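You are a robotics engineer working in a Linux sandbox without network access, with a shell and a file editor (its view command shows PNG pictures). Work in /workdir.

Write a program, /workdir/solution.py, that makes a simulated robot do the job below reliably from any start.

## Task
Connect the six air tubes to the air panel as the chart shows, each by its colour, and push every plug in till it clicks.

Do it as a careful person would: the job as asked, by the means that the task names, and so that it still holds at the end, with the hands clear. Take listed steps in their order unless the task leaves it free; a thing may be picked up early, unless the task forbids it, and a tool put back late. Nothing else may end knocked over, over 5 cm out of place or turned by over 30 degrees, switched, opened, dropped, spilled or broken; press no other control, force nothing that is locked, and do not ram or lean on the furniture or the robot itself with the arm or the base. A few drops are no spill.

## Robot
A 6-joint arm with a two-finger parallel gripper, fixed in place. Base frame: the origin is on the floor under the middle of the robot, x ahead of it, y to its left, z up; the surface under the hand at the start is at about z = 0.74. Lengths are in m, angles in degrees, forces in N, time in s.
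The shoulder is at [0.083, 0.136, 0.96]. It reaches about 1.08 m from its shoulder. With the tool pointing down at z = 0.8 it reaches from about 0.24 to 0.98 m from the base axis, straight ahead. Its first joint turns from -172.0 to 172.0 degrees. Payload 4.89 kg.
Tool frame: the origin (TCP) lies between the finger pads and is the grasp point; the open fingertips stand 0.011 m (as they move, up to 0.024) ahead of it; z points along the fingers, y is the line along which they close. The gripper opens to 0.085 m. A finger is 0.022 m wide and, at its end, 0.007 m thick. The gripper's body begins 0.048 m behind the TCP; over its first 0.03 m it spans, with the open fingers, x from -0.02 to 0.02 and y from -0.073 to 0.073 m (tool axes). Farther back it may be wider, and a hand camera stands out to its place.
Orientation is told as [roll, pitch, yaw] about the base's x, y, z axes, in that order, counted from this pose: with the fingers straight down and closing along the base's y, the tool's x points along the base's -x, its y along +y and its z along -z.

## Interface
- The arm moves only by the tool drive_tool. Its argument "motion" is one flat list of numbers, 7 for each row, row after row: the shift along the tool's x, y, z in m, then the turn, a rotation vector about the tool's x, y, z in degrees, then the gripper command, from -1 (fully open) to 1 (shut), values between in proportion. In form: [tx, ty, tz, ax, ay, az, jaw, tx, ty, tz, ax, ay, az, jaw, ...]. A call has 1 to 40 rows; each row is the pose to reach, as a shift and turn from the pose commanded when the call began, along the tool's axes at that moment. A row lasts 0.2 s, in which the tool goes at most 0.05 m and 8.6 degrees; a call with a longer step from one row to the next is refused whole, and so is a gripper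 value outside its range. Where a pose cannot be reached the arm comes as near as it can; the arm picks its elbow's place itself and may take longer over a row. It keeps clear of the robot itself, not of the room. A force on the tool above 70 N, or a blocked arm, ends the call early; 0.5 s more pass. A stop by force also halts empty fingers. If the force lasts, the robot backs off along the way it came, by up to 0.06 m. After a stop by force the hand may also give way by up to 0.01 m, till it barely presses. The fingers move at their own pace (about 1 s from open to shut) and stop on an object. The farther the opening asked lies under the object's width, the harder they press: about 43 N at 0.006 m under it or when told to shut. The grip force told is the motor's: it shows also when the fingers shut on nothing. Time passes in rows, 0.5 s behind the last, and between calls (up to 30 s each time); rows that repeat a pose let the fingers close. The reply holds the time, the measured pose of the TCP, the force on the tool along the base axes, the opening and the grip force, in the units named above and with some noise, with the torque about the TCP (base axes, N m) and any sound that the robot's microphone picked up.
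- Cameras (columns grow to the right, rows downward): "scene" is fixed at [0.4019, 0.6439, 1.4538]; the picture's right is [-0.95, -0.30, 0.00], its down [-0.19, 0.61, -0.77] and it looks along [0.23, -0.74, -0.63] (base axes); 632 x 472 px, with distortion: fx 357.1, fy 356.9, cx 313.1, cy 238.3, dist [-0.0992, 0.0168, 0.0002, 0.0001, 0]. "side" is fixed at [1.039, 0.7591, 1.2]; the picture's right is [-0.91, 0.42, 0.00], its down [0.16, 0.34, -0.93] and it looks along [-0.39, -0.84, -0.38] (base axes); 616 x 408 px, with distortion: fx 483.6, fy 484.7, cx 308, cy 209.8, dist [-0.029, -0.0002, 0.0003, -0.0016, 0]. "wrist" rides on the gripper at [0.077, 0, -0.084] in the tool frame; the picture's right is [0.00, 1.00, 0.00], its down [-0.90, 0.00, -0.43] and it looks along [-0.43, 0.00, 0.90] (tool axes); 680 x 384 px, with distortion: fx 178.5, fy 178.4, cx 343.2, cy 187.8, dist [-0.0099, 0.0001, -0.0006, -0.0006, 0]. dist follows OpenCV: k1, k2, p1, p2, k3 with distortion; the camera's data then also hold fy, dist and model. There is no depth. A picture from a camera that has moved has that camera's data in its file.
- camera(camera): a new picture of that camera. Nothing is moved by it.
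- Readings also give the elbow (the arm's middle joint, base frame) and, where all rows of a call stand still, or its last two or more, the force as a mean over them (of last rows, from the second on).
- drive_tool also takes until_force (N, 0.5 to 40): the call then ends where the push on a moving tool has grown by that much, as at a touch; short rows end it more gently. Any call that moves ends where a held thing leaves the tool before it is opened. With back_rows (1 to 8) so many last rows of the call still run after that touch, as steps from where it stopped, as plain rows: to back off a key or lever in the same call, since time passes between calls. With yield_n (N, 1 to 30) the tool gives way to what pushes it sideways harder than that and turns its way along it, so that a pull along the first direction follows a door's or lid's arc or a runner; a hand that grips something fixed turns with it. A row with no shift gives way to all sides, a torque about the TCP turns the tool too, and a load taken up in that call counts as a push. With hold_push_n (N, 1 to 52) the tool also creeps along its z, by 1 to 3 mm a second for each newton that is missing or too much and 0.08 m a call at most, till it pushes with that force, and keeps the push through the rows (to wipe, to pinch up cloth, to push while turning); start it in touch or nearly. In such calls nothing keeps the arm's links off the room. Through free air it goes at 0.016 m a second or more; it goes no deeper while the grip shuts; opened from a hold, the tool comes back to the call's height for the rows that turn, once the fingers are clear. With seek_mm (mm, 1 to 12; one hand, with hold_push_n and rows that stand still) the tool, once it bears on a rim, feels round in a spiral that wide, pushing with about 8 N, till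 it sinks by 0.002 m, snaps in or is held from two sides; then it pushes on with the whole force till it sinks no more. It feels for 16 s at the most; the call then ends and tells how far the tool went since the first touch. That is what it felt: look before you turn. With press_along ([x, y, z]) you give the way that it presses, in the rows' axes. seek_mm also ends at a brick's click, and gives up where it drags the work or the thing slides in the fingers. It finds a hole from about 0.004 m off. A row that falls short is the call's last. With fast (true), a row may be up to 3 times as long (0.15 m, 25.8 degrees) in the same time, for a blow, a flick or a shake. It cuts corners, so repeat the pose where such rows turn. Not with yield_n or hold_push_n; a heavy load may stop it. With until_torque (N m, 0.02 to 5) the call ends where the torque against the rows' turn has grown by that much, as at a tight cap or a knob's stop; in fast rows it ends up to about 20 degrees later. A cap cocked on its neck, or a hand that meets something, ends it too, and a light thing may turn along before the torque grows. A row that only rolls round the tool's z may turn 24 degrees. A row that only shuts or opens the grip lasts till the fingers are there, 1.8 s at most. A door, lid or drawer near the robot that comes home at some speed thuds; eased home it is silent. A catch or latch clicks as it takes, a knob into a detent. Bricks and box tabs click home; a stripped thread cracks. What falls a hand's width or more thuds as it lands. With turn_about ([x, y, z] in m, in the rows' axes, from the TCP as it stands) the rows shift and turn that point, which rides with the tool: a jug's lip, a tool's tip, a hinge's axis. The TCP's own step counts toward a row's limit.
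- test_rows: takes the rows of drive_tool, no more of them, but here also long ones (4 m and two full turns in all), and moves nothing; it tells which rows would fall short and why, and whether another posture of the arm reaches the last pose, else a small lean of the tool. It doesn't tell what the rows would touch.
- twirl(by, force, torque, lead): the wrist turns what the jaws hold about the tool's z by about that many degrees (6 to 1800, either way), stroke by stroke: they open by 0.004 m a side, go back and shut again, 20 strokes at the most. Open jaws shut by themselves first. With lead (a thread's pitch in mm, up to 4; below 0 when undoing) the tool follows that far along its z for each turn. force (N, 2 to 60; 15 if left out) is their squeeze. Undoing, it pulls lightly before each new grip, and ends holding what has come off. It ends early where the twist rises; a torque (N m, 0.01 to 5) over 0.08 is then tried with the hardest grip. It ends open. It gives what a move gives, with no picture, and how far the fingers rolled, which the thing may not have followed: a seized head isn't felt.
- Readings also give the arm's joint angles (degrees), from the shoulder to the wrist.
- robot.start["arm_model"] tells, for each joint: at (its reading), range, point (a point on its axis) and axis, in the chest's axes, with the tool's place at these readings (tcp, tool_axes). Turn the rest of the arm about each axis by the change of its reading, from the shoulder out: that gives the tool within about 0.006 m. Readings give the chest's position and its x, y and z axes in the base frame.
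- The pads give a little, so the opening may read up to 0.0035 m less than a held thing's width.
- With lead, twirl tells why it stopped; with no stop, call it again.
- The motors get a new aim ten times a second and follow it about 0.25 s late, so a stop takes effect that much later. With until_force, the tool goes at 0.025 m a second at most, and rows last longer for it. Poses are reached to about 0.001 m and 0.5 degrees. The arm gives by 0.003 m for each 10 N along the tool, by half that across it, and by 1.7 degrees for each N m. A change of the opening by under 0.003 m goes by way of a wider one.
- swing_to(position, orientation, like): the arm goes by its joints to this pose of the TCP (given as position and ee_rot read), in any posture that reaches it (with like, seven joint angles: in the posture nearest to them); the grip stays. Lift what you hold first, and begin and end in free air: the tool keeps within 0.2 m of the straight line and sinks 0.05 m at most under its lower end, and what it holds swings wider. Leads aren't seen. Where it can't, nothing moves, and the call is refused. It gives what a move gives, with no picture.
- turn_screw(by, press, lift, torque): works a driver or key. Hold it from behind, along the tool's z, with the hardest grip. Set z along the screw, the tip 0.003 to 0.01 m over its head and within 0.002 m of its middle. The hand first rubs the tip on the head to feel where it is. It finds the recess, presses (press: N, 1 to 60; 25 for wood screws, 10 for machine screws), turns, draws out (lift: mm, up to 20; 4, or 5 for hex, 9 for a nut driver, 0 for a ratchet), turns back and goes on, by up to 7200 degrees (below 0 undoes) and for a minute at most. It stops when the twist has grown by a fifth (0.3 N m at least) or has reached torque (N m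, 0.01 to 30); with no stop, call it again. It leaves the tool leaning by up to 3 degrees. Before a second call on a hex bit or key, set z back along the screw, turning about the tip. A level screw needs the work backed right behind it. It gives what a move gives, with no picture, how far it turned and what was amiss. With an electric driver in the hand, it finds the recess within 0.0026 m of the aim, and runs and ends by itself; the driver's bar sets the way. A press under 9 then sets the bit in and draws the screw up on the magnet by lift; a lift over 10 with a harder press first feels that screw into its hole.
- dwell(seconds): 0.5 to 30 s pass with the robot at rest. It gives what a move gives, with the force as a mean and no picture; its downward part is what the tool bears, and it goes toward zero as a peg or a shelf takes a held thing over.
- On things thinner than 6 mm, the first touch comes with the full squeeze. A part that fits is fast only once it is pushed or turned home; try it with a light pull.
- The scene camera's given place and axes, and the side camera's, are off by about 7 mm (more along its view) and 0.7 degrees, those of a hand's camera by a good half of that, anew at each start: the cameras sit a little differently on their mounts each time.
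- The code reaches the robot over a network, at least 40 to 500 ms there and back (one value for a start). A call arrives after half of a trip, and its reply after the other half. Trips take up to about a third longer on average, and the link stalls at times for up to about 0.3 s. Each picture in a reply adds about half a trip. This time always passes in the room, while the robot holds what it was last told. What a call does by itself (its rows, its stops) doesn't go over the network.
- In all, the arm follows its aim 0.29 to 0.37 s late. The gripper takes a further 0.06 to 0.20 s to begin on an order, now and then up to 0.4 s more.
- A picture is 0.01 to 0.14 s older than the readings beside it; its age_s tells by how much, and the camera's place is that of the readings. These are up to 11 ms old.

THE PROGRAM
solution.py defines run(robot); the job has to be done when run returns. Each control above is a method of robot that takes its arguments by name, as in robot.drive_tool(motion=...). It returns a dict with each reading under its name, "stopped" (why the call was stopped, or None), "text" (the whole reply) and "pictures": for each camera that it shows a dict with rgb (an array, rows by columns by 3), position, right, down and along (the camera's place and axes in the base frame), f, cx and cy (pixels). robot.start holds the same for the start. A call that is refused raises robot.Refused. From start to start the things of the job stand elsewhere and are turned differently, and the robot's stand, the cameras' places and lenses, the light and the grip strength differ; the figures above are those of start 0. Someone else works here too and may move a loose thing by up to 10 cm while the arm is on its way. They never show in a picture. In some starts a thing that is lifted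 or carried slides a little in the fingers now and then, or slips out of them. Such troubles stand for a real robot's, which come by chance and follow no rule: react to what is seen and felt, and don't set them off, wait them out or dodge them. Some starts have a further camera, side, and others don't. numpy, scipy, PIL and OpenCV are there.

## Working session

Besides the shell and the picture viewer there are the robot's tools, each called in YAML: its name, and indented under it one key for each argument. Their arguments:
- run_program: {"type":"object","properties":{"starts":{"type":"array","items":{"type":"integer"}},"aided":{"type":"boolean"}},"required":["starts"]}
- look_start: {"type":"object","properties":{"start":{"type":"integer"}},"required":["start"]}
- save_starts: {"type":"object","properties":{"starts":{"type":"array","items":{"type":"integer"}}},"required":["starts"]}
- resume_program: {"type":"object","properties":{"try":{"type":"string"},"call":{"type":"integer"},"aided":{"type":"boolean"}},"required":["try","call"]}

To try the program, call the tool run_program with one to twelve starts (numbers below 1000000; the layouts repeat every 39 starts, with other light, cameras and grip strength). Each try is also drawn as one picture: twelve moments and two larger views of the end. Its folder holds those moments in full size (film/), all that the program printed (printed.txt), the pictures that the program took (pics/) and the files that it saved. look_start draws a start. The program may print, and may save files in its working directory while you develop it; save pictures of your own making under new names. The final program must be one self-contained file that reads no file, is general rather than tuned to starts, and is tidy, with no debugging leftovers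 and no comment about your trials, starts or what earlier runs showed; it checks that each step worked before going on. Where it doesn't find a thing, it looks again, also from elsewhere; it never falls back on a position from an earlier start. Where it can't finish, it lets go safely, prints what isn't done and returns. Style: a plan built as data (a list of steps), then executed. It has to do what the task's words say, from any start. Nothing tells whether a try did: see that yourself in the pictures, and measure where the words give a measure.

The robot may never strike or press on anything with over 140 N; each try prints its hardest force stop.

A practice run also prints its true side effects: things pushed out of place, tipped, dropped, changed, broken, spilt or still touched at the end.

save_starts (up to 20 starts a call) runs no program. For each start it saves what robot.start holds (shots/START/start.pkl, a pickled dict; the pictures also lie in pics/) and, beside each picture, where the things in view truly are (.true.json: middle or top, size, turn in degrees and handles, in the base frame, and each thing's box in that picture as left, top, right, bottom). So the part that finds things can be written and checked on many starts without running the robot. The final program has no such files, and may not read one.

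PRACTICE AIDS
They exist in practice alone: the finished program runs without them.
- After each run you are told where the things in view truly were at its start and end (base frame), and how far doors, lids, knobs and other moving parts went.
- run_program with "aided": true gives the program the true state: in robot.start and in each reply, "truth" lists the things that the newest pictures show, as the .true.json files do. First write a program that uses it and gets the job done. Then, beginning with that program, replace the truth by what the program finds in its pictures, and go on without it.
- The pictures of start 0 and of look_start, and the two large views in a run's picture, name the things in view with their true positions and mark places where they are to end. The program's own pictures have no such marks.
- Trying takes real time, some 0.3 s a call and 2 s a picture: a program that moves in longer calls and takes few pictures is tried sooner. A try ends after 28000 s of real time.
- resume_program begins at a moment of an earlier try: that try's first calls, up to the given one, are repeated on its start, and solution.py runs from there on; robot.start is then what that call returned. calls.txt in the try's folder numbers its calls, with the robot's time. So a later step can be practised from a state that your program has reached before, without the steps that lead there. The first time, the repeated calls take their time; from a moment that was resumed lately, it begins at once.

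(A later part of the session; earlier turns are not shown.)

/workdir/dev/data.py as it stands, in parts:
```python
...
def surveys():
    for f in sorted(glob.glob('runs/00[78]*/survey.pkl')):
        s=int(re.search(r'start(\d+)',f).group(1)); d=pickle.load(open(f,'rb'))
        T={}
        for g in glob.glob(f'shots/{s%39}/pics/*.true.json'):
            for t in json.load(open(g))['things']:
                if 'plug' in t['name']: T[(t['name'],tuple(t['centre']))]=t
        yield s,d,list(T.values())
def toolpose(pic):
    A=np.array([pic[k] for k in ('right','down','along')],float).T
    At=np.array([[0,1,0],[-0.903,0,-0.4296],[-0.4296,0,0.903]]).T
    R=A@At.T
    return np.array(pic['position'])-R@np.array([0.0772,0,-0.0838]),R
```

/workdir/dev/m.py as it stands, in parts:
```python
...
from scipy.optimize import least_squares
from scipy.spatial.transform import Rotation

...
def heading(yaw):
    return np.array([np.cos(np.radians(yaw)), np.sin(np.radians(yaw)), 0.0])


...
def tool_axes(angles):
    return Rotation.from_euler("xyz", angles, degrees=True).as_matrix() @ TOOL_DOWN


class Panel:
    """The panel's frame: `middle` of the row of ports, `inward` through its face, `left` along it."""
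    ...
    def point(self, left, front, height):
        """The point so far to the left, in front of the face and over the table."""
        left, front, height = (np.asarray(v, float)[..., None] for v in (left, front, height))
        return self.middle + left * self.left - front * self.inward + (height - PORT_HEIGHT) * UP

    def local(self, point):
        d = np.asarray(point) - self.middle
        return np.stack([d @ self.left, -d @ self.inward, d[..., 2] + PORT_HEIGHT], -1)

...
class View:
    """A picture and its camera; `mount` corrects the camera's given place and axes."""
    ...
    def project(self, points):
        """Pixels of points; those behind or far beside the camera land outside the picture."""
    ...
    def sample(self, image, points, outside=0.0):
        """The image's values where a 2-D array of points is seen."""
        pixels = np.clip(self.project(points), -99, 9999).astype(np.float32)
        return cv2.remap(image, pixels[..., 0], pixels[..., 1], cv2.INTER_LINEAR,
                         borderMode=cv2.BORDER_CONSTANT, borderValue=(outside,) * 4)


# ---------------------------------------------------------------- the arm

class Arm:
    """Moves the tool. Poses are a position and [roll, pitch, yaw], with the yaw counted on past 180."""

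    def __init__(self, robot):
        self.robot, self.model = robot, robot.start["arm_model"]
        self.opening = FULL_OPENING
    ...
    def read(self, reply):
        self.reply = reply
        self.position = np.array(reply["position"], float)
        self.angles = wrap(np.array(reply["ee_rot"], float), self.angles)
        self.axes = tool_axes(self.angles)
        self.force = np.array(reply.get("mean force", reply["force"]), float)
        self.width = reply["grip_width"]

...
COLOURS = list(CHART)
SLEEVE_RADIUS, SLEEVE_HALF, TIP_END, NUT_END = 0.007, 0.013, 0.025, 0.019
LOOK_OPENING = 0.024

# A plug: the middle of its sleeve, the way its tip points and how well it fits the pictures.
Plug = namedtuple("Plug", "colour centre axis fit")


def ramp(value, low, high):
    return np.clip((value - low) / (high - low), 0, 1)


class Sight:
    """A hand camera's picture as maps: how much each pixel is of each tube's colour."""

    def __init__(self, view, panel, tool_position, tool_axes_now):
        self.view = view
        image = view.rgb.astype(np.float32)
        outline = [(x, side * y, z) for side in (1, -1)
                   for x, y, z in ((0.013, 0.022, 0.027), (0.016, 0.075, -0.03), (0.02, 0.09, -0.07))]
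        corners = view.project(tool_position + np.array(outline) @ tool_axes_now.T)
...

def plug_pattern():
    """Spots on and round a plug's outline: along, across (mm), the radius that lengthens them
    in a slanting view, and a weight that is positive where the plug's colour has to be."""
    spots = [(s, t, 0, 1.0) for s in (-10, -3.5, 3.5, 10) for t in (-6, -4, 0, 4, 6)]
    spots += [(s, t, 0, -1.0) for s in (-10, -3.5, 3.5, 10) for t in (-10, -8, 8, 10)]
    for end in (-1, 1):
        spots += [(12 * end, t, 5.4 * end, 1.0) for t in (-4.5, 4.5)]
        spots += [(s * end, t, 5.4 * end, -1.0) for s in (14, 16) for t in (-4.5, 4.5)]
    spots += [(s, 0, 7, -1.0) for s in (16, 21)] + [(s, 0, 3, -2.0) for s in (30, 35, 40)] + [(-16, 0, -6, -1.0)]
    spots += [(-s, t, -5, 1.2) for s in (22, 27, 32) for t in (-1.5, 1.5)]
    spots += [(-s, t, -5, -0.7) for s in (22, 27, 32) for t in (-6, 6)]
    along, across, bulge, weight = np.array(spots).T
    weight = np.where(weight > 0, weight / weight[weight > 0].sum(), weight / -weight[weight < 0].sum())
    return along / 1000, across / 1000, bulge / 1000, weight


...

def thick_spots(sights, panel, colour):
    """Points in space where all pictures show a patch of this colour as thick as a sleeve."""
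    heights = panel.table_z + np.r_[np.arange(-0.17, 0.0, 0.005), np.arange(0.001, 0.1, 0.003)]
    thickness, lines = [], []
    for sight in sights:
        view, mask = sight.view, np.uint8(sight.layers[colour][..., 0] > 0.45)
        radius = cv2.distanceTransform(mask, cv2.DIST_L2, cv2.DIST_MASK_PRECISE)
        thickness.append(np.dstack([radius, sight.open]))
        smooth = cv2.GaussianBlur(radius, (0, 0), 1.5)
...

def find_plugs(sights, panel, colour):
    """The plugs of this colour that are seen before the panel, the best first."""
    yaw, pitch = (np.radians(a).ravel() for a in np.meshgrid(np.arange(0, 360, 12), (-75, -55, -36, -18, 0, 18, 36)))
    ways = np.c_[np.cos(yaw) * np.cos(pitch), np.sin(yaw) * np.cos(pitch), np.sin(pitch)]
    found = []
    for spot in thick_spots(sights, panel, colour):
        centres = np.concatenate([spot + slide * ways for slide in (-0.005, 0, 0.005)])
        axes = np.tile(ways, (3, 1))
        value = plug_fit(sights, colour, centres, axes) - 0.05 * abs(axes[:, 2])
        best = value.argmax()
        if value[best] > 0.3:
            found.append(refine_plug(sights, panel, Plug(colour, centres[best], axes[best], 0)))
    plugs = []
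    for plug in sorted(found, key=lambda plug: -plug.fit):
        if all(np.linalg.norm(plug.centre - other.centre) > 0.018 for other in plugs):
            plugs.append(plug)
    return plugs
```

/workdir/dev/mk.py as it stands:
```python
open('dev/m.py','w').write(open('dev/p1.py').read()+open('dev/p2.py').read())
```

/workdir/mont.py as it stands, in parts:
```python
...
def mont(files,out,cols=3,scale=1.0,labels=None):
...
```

View /workdir/view/a.png

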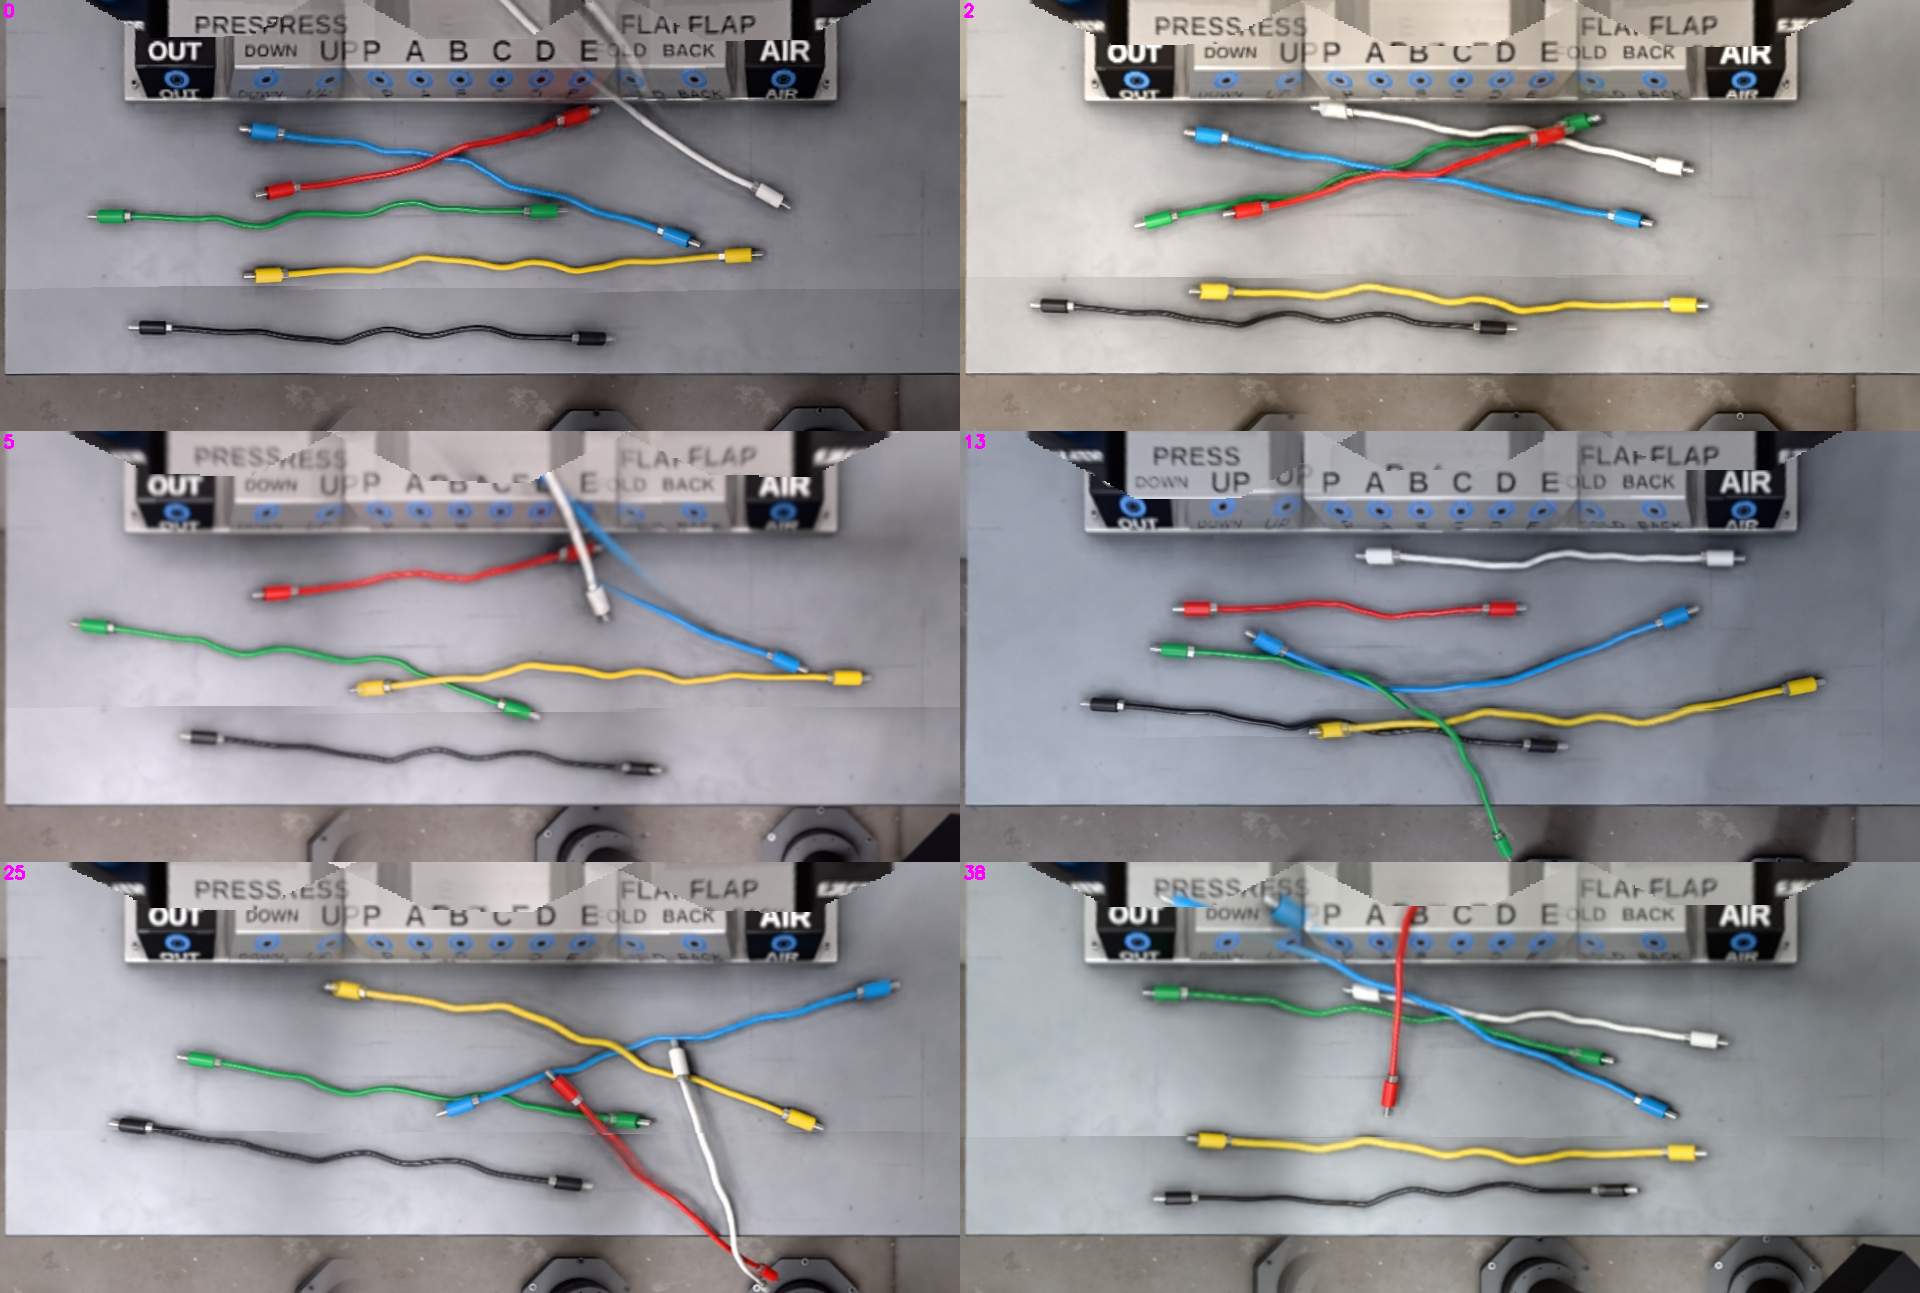

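```bash
cd /workdir; python3 - <<'E'
import re
s=open('dev/p2.py').read()
a=s.index('class Sight:'); b=s.index('def plug_pattern')
s=s[:a]+'''def disc(size):
    return cv2.getStructuringElement(cv2.MORPH_ELLIPSE, (int(size) | 1,) * 2)


class Sight:
    """A hand camera's picture as maps: how much each pixel is of each tube's colour."""

    def __init__(self, view, panel, tool_position, tool_axes_now):
        self.view = view
        raw = view.rgb.astype(np.float32)
        self.open = np.ones(raw.shape[:2], np.float32)
        for outline in GRIPPER_OUTLINES:
            corners = np.r_[outline, np.multiply(outline, (1, -1, 1))] @ tool_axes_now.T + tool_position
            cv2.fillConvexPoly(self.open, cv2.convexHull(view.project(corners).astype(np.int32)), 0)
        left, front = np.meshgrid(np.arange(-0.4, 0.4, 0.005), np.arange(0.02, 0.23, 0.005))
        table = view.sample(np.dstack([raw, self.open]), panel.point(left, front, 0)).reshape(-1, 4)
        table = table[table[:, 3] > 0.99, :3]
        table = np.median(table if len(table) > 50 else raw.reshape(-1, 3), axis=0) + 1
        image = raw / table
        r, g, b = np.moveaxis(image, -1, 0)
        most, least = image.max(-1), image.min(-1)
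        sleeve = 2 * SLEEVE_RADIUS * view.focal[0] / (view.origin[2] - panel.table_z)
        ground = cv2.medianBlur(np.uint8(np.clip(g, 0.3, 2.0) * 100), int(4 * sleeve) | 1).astype(np.float32) / 100
        light = np.minimum(ground, cv2.morphologyEx(most, cv2.MORPH_CLOSE, disc(2.4 * sleeve))) + 0.02
        dim = np.maximum(ground, cv2.morphologyEx(least, cv2.MORPH_OPEN, disc(2.4 * sleeve)))
        full = np.maximum(np.minimum(1.45 * dim, 255 / table.max()), dim + 0.1)
        matt = cv2.morphologyEx(most, cv2.MORPH_OPEN, disc(0.4 * sleeve))
        maps = {
            "red": ramp((r - np.maximum(g, b)) / (most + 0.3), 0.12, 0.38),
            "green": ramp((g - np.maximum(r, b)) / (most + 0.3), 0.06, 0.24),
            "blue": ramp(np.minimum(b - r, 4 * (b - g)) / (most + 0.3), 0.15, 0.45),
            "yellow": ramp(np.minimum(np.minimum(r, g) - b, 3 * (g - 0.55 * r)) / (most + 0.3), 0.12, 0.36),
            "white": ramp((least - dim) / (full - dim), 0.1, 0.7) * ramp(least / (most + 0.01), 0.7, 0.82),
            "black": ramp(matt / light, 0.75, 0.45) * ramp(most - least, 0.3, 0.15),
        }
        self.maps = np.dstack([maps[colour] * self.open for colour in COLOURS]).astype(np.float32)
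        self.layers = {colour: np.dstack([self.maps[..., k], np.delete(self.maps, k, -1).max(-1), self.open])
                       for k, colour in enumerate(COLOURS)}


'''+s[b:]
s=s.replace('''LOOK_OPENING = 0.024
''','''LOOK_OPENING = 0.024
# What the hand camera sees of the gripper: the fingers and the body, in tool axes, one side of each.
GRIPPER_OUTLINES = [[(0.013, 0.022, 0.027), (0.013, 0.026, -0.02), (-0.013, 0.024, 0.027)],
                    [(0.016, 0.03, -0.012), (0.021, 0.062, -0.05), (0.02, 0.07, -0.075)]]
''')
open('dev/p2.py','w').write(s)
E
cat > dev/t6.py <<'E'
import sys,time; sys.path.insert(0,'dev'); sys.path.insert(0,'.')
from m import *; from data import *; from mont import mont
PAL=np.array([[255,0,255],[255,100,0],[255,255,255],[0,0,255],[0,200,0],[0,255,255]],np.float32)
ims=[]
for s,d,T in surveys():
    if s not in (8,2,5): continue
    P=Panel(d['middle'],d['yaw'])
    for i in ((4,0) if s!=5 else (1,4)):
        p=d['views'][i]; t=time.time(); S=Sight(View(p,d['mount']),P,*toolpose(p)); print(time.time()-t)
        im=p['rgb'][:,:,::-1].copy(); im[cv2.Canny(np.uint8(S.open*255),50,100)>0]=(0,0,255)
        ims.append(np.vstack([im,np.uint8(np.clip(S.maps@PAL+(1-S.open[...,None])*60,0,255))[:250]]))
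mont(ims,'view/a.png',cols=3)
E
python3 dev/mk.py; python3 dev/t6.py
```

```text
0.12779688835144043
0.12734270095825195
0.11508727073669434
0.11408329010009766
0.11284160614013672
0.11112189292907715
```

View /workdir/view/a.png

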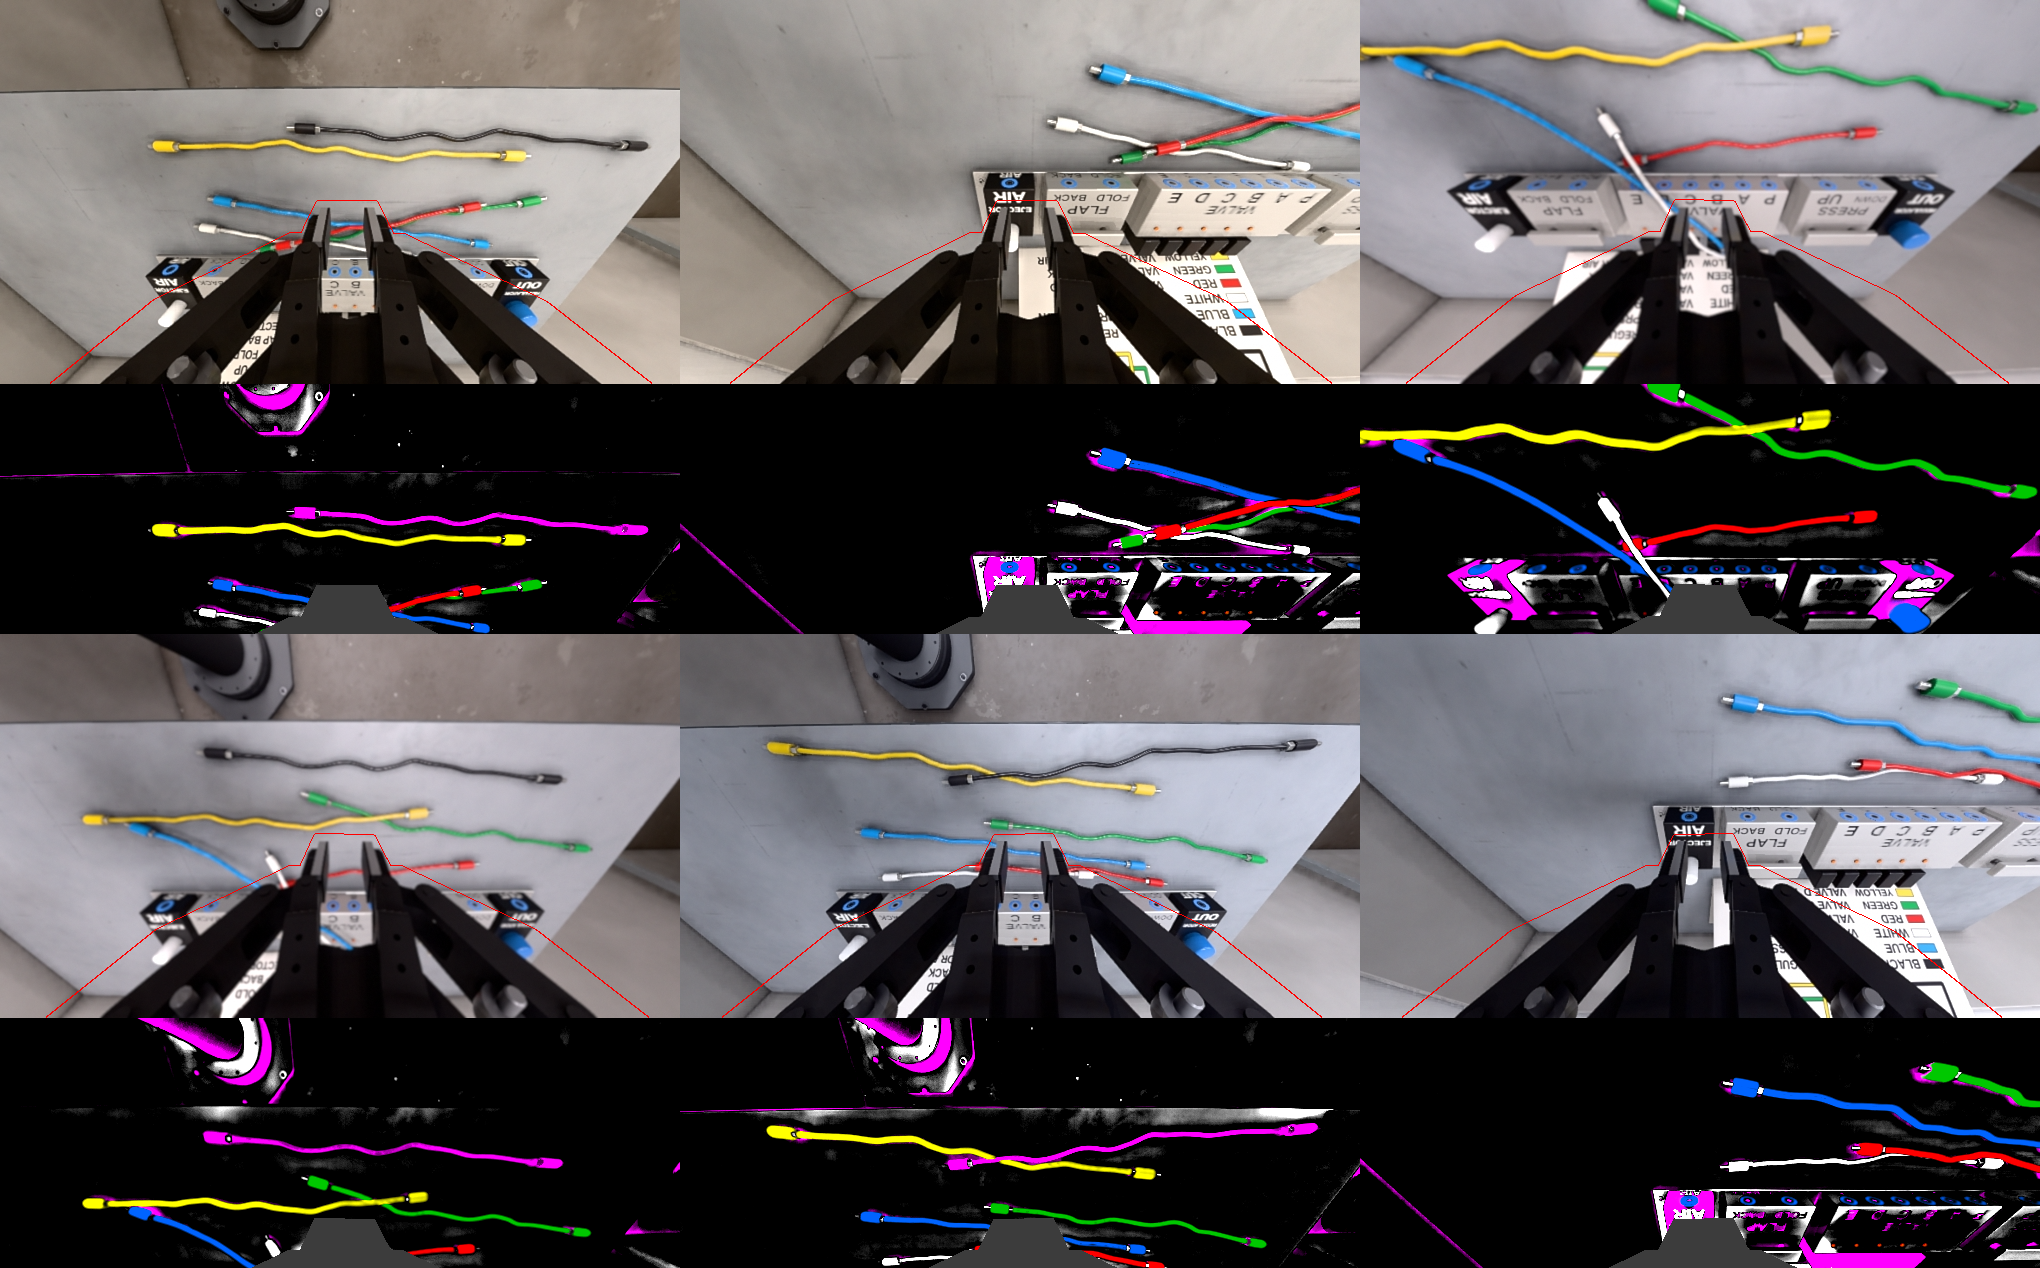

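```bash
cd /workdir; python3 - <<'E'
s=open('dev/p2.py').read()
s=s.replace('''        dim = np.maximum(ground, cv2.morphologyEx(least, cv2.MORPH_OPEN, disc(2.4 * sleeve)))
''','''        dim = np.maximum(np.minimum(cv2.dilate(ground, disc(3 * sleeve)), 1.08), ground)
        dim = np.maximum(dim, cv2.morphologyEx(least, cv2.MORPH_OPEN, disc(2.4 * sleeve)))
''')
s=s.replace('''        self.layers = {colour''','''        self.empty = np.uint8((self.maps.max(-1) < 0.25) & (self.open > 0))
        self.layers = {colour''')
a=s.index('def thick_spots'); b=s.index('def find_plugs')
s=s[:a]+'''def carve(sights, points):
    """For each colour, those of the points at which every picture shows it, or another tube before it."""
    for sight in sights:
        points = points[sight.view.pick(sight.empty, points) == 0]
    seen = np.array([sight.view.pick(sight.open, points) for sight in sights])[..., None]
    shown = np.array([sight.view.pick(sight.maps, points) for sight in sights])
    votes, count = (shown > 0.4).sum(0), seen.sum(0)
    return {colour: points[there] for colour, there in zip(COLOURS, ((votes >= 3) & (votes >= 0.6 * count)).T)}


def thick_spots(cloud):
    """The points of a cloud that have most others round them, apart from each other."""
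    if not len(cloud):
        return []
    crowd = cKDTree(cloud).query_ball_point(cloud, SLEEVE_RADIUS + 0.001, return_length=True)
    spots = []
    while crowd.max() > 0 and len(spots) < 10:
        spots.append(cloud[crowd >= 0.9 * crowd.max()][0] if False else cloud[crowd.argmax()])
        crowd[np.linalg.norm(cloud - spots[-1], axis=1) < 0.02] = 0
    return spots


'''+s[b:]
s=s.replace('def find_plugs(sights, panel, colour):','def find_plugs(sights, panel, colour, cloud):').replace('thick_spots(sights, panel, colour)','thick_spots(cloud)')
s=s.replace('cloud[crowd >= 0.9 * crowd.max()][0] if False else ','')
open('dev/p2.py','w').write(s)
s=open('dev/p1.py').read()
s=s.replace('''from scipy.spatial.transform''','''from scipy.spatial import cKDTree
from scipy.spatial.transform''')
s=s.replace('''borderValue=(outside,) * 4)
''','''borderValue=(outside,) * 4)

    def pick(self, image, points):
        """The image's pixels in which a list of points is seen; 0 outside the picture."""
        column, row = np.rint(np.clip(self.project(points), -1, 9999)).astype(np.int32).T
        inside = (column >= 0) & (column < image.shape[1]) & (row >= 0) & (row < image.shape[0])
        values = np.zeros((len(points),) + image.shape[2:], image.dtype)
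        values[inside] = image[row[inside], column[inside]]
        return values
''')
open('dev/p1.py','w').write(s)
E
cat > dev/t8.py <<'E'
import sys,time; sys.path.insert(0,'dev'); sys.path.insert(0,'.')
from m import *; from data import *; from mont import mont
PAL=np.array([[255,0,255],[255,100,0],[255,255,255],[0,0,255],[0,200,0],[0,255,255]],np.float32)
def draw(P,clouds,plugs=()):
    im=np.zeros((480,1060,3),np.uint8)
    for k,c in enumerate(COLOURS):
        for l,f,h in P.local(clouds[c]):
            cv2.circle(im,(int(500-l*1000),int(f*1000+20)),1,PAL[k].tolist(),-1)
            cv2.circle(im,(int(500-l*1000),int(460-h*1000)),1,PAL[k].tolist(),-1)
    for p in plugs:
        (l,f,h),(l2,f2,_)=P.local(np.array([p.centre,p.centre+0.03*p.axis]))
        cv2.arrowedLine(im,(int(500-l*1000),int(f*1000+20)),(int(500-l2*1000),int(f2*1000+20)),(128,128,128),2)
        cv2.putText(im,'%.2f'%p.fit,(int(500-l*1000),int(f*1000+8)),0,0.45,PAL[COLOURS.index(p.colour)].tolist(),1)
    return im
if __name__=='__main__':
  ims=[];L=[]
  for s,d,T in surveys():
    if s not in (8,2,5,13,25,38): continue
    P=Panel(d['middle'],d['yaw'])
    S=[Sight(View(p,d['mount']),P,*toolpose(p)) for p in d['views']]
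    t=time.time()
    g=np.mgrid[-0.55:0.5:0.0025,0.005:0.34:0.0025,0.001:0.08:0.003].reshape(3,-1)
    cl=carve(S,P.point(*g)); t1=time.time()
    pl=[p for c in COLOURS for p in find_plugs(S,P,c,cl[c]) if p.fit>0.5]
    print(s,t1-t,time.time()-t1,[len(v) for v in cl.values()])
    ims.append(draw(P,cl,pl));L.append(s)
  mont(ims,'view/a.png',cols=2,labels=L)
E
python3 dev/mk.py; python3 dev/t8.py
```

```text
2 0.5469589233398438 3.0822556018829346 [1814, 2528, 1121, 2318, 1244, 2480]
5 0.43485450744628906 2.3178317546844482 [1519, 1364, 253, 1691, 1717, 2538]
8 0.3057723045349121 2.765136241912842 [2220, 2139, 1095, 2506, 1805, 1943]
13 0.35084080696105957 2.939866781234741 [2456, 2481, 1206, 1816, 1273, 3548]
25 0.3299727439880371 2.4134981632232666 [1892, 2182, 294, 600, 1442, 2445]
38 0.3396890163421631 2.6085214614868164 [1583, 2183, 1071, 589, 2014, 2524]
```

View /workdir/view/a.png

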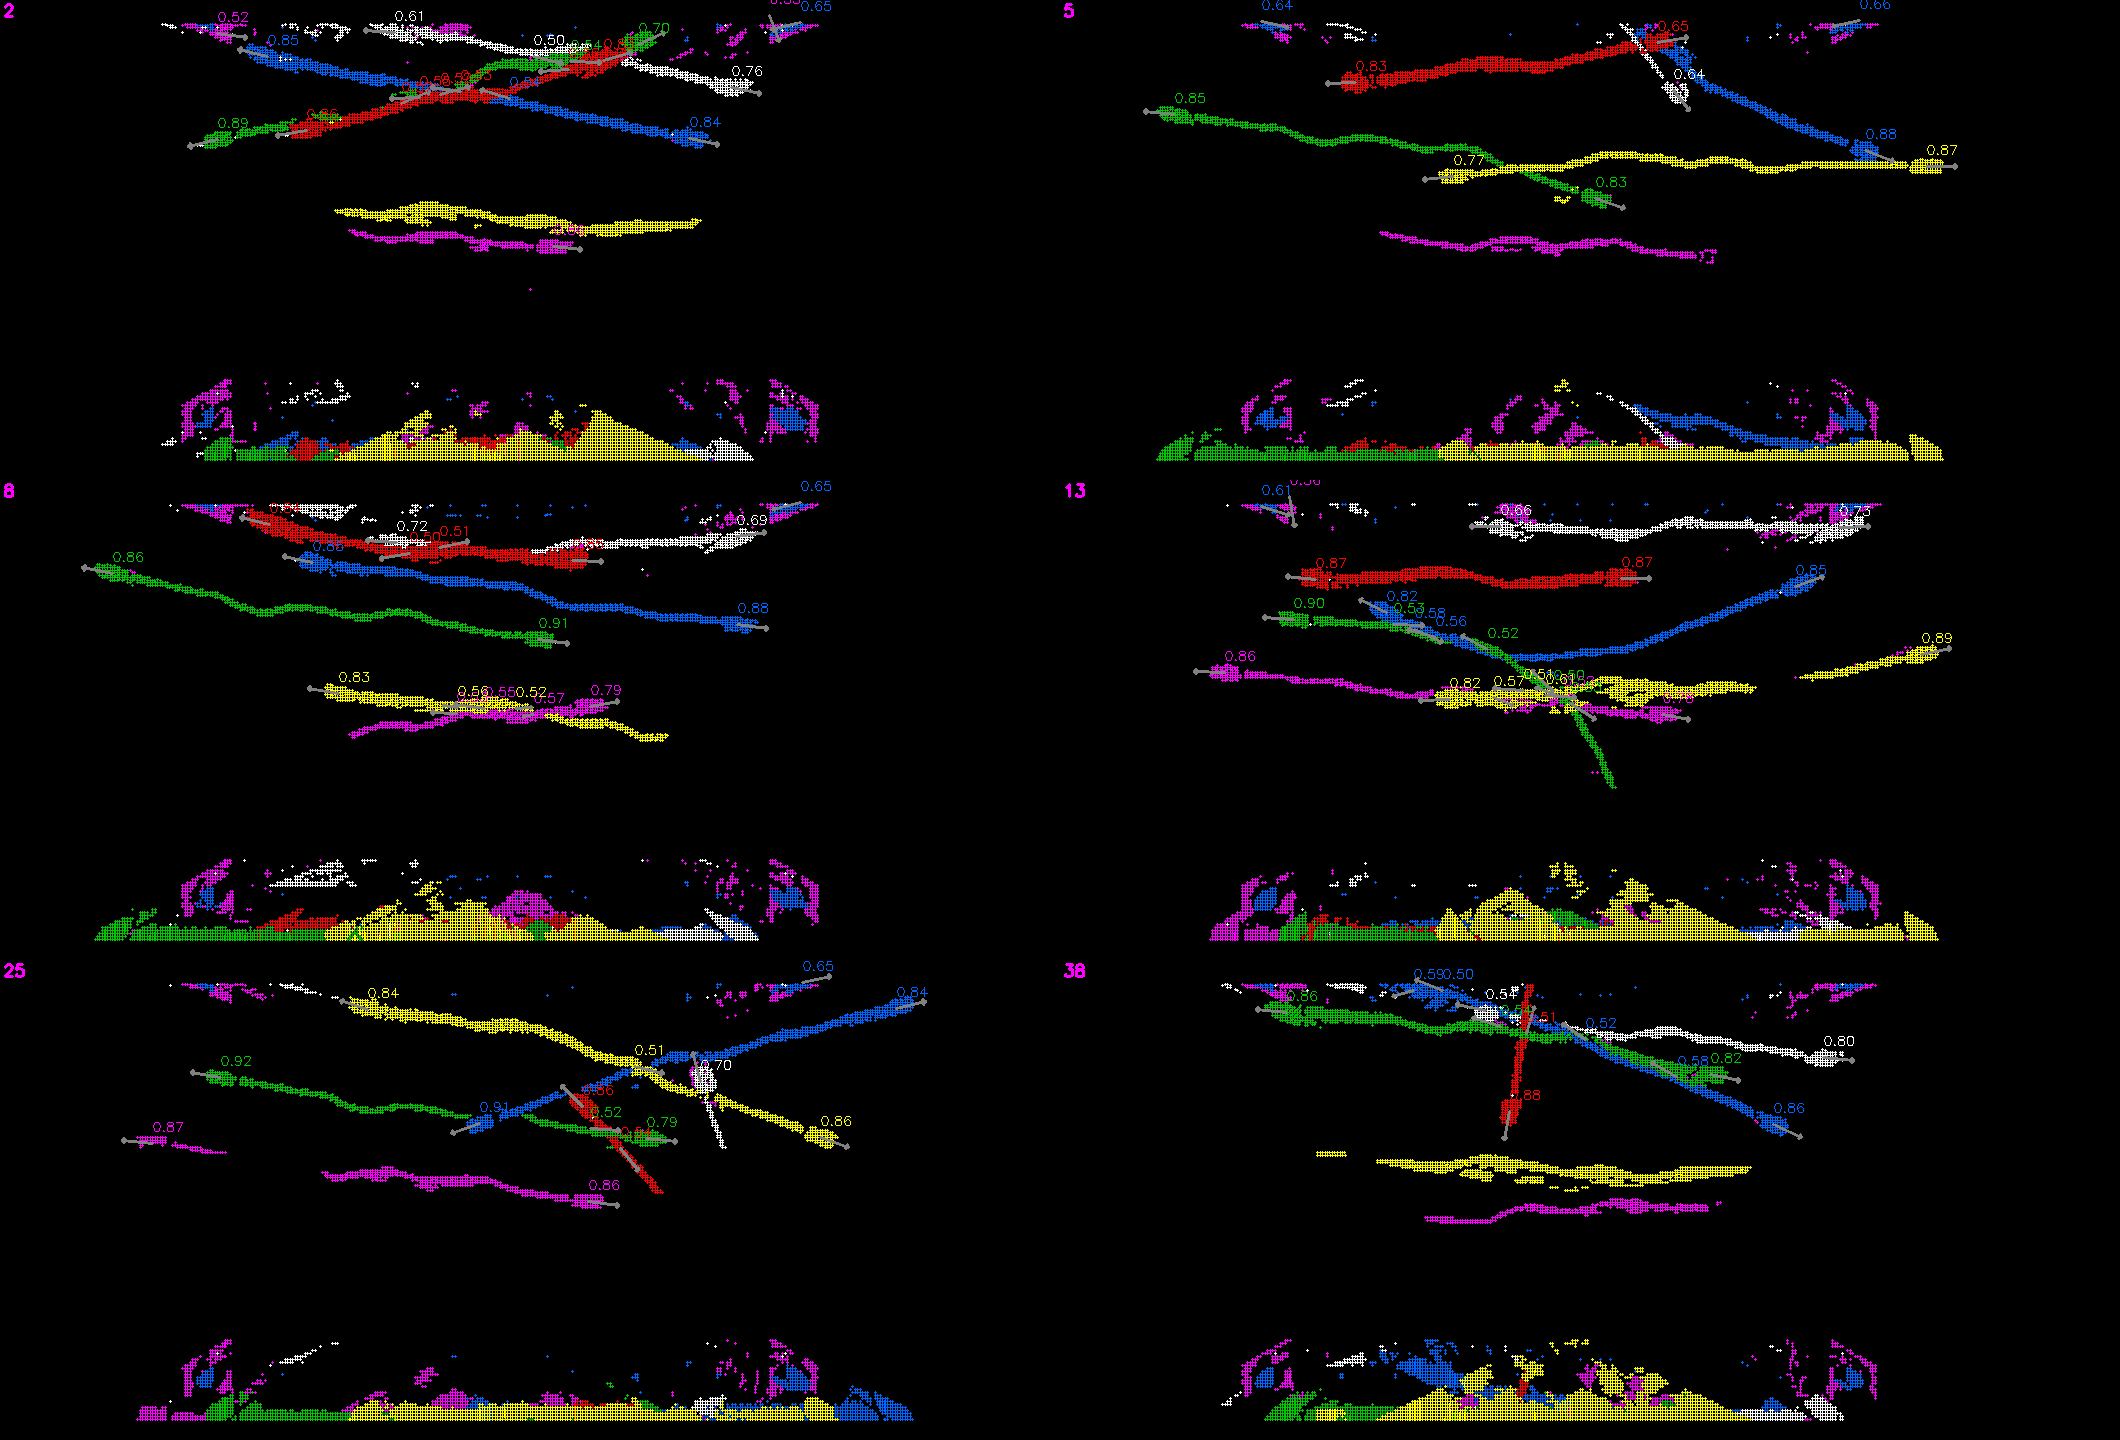

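```bash
cd /workdir; cat > dev/cover.py <<'E'
import sys,time; sys.path.insert(0,'dev'); sys.path.insert(0,'.')
from m import *; from mont import mont
P=Panel((0.7,0,0.775),0)
At=np.array([[0,1,0],[-0.903,0,-0.4296],[-0.4296,0,0.903]]).T
CAM=np.array([0.0772,0,-0.0838])
def mk(l,f,h,pitch,turn):
    R=tool_axes((0,pitch,turn)); c=P.point(l,f,h); A=R@At
    v=View(dict(rgb=None,position=c,right=A[:,0],down=A[:,1],along=A[:,2],f=178.5,cx=343,cy=188,dist=[-0.01,0,0,0,0]))
    op=np.ones((384,680),np.float32); t=c-R@CAM
    for o in GRIPPER_OUTLINES:
        cv2.fillConvexPoly(op,cv2.convexHull(v.project(np.r_[o,np.multiply(o,(1,-1,1))]@R.T+t).astype(np.int32)),0)
    return v,op
front,left=np.meshgrid(np.arange(0,0.33,0.005),np.arange(0.5,-0.55,-0.005),indexing='ij')
pts=P.point(left,front,0.007)
def ev(st):
    N=0;S=[]
    for s in st:
        v,op=mk(*s); d=pts-v.origin; ok=(v.sample(op,pts)>0.99)&(np.hypot(d[...,0],d[...,1])<1.6*-d[...,2])
        N=N+ok; S.append(np.where(ok[...,None],d[...,:2]/d[...,2:],np.nan))
    S=np.array(S); sp=[]
    for a in range(0,180,30):
        x=S@heading(a)[:2]; sp.append(np.nan_to_num(np.nanmax(x,0)-np.nanmin(x,0)))
    sp=np.min(sp,0)
    return np.hstack([cv2.applyColorMap(np.uint8(np.clip(N/6,0,1)*255),cv2.COLORMAP_JET),cv2.applyColorMap(np.uint8(np.clip(sp/1.2,0,1)*255),cv2.COLORMAP_JET)])
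import warnings; warnings.simplefilter('ignore')
A=[(l,0.26,0.24,0,0) for l in (-0.39,-0.13,0.13,0.39)]+[(l,0.03,0.24,0,-90) for l in (0.38,0.2,0.02,-0.16,-0.34)]
B=[(l,0.26,0.24,0,0) for l in (-0.42,-0.14,0.14,0.38)]+[(l,0.03,0.24,10,-90) for l in (0.33,0.1,-0.13,-0.36)]
C=[(l,0.27,0.25,0,0) for l in (-0.42,-0.14,0.14,0.38)]+[(l,0.04,0.25,0,t) for l,t in ((0.38,-120),(0.13,-120),(-0.12,-120),(-0.37,-120))]
D=[(l,0.27,0.25,0,0) for l in (-0.42,-0.14,0.14,0.38)]+[(l,0.0,0.25,0,180) for l in (0.38,0.13,-0.12,-0.37)]
E=[(l,0.27,0.24,0,0) for l in (-0.4,-0.2,0,0.2,0.38)]+[(l,0.02,0.24,0,-135) for l in (0.38,0.2,0,-0.2,-0.4)]
mont([cv2.resize(ev(x),None,fx=2.5,fy=2.5,interpolation=0) for x in (A,B,C,D,E)],'view/a.png',cols=1)
E
python3 dev/cover.py
```

```text
(no output)
```

View /workdir/view/a.png

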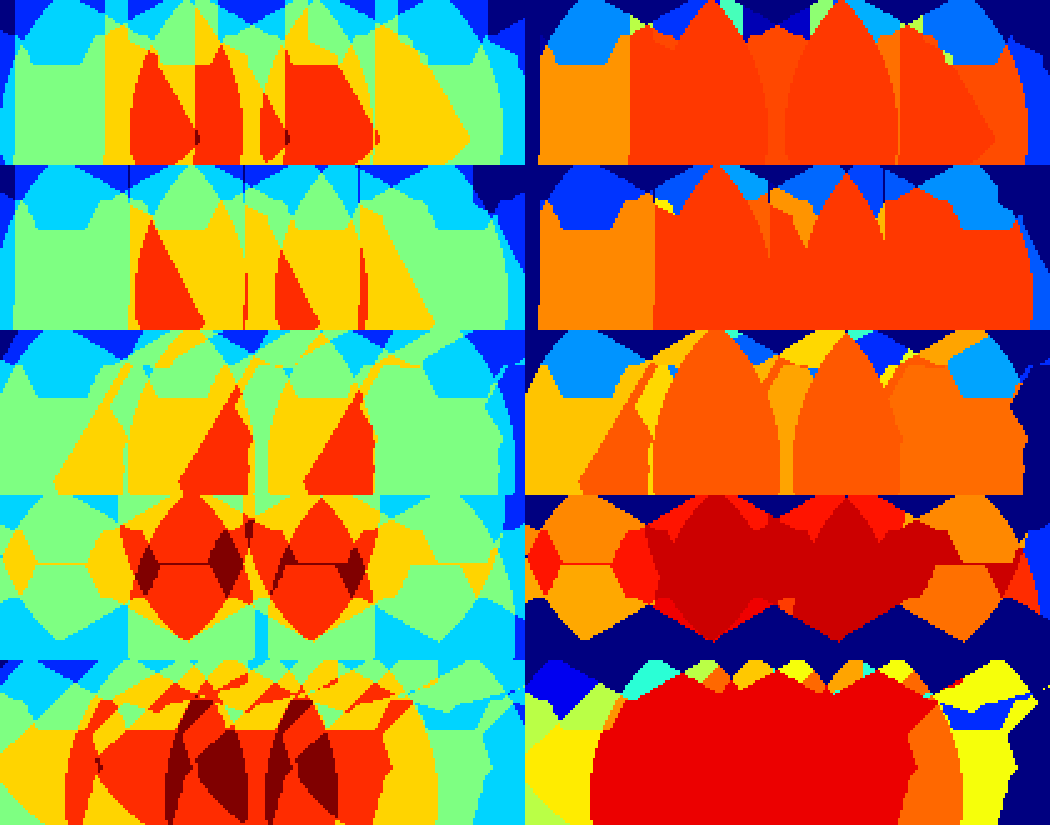

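```bash
cd /workdir; python3 - <<'E'
s=open('dev/cover.py').read()
s=s[:s.index('A=[(l')]+'''
A=[(l,(0.03,0.23)[k%2],0.24,0,-90) for k,l in enumerate(np.linspace(0.42,-0.42,10))]
B=[(l,(0.03,0.22)[k%2],0.25,0,-90) for k,l in enumerate(np.linspace(0.42,-0.42,8))]
C=[(l,0.25,0.25,-12,0) for l in np.linspace(0.38,-0.42,5)]+[(l,0.03,0.25,0,-90) for l in np.linspace(0.42,-0.38,5)]
D=[(l,0.25,0.26,-12,0) for l in np.linspace(0.36,-0.42,4)]+[(l,0.03,0.26,0,-90) for l in np.linspace(0.42,-0.38,5)]
E=[(l,0.25,0.25,-5,-45) for l in np.linspace(0.42,-0.38,5)]+[(l,0.03,0.25,0,-90) for l in np.linspace(0.42,-0.38,5)]
mont([cv2.resize(ev(x),None,fx=2.5,fy=2.5,interpolation=0) for x in (A,B,C,D,E)],'view/a.png',cols=1)
'''
open('dev/cover.py','w').write(s)
E
python3 dev/cover.py
```

```text
(no output)
```

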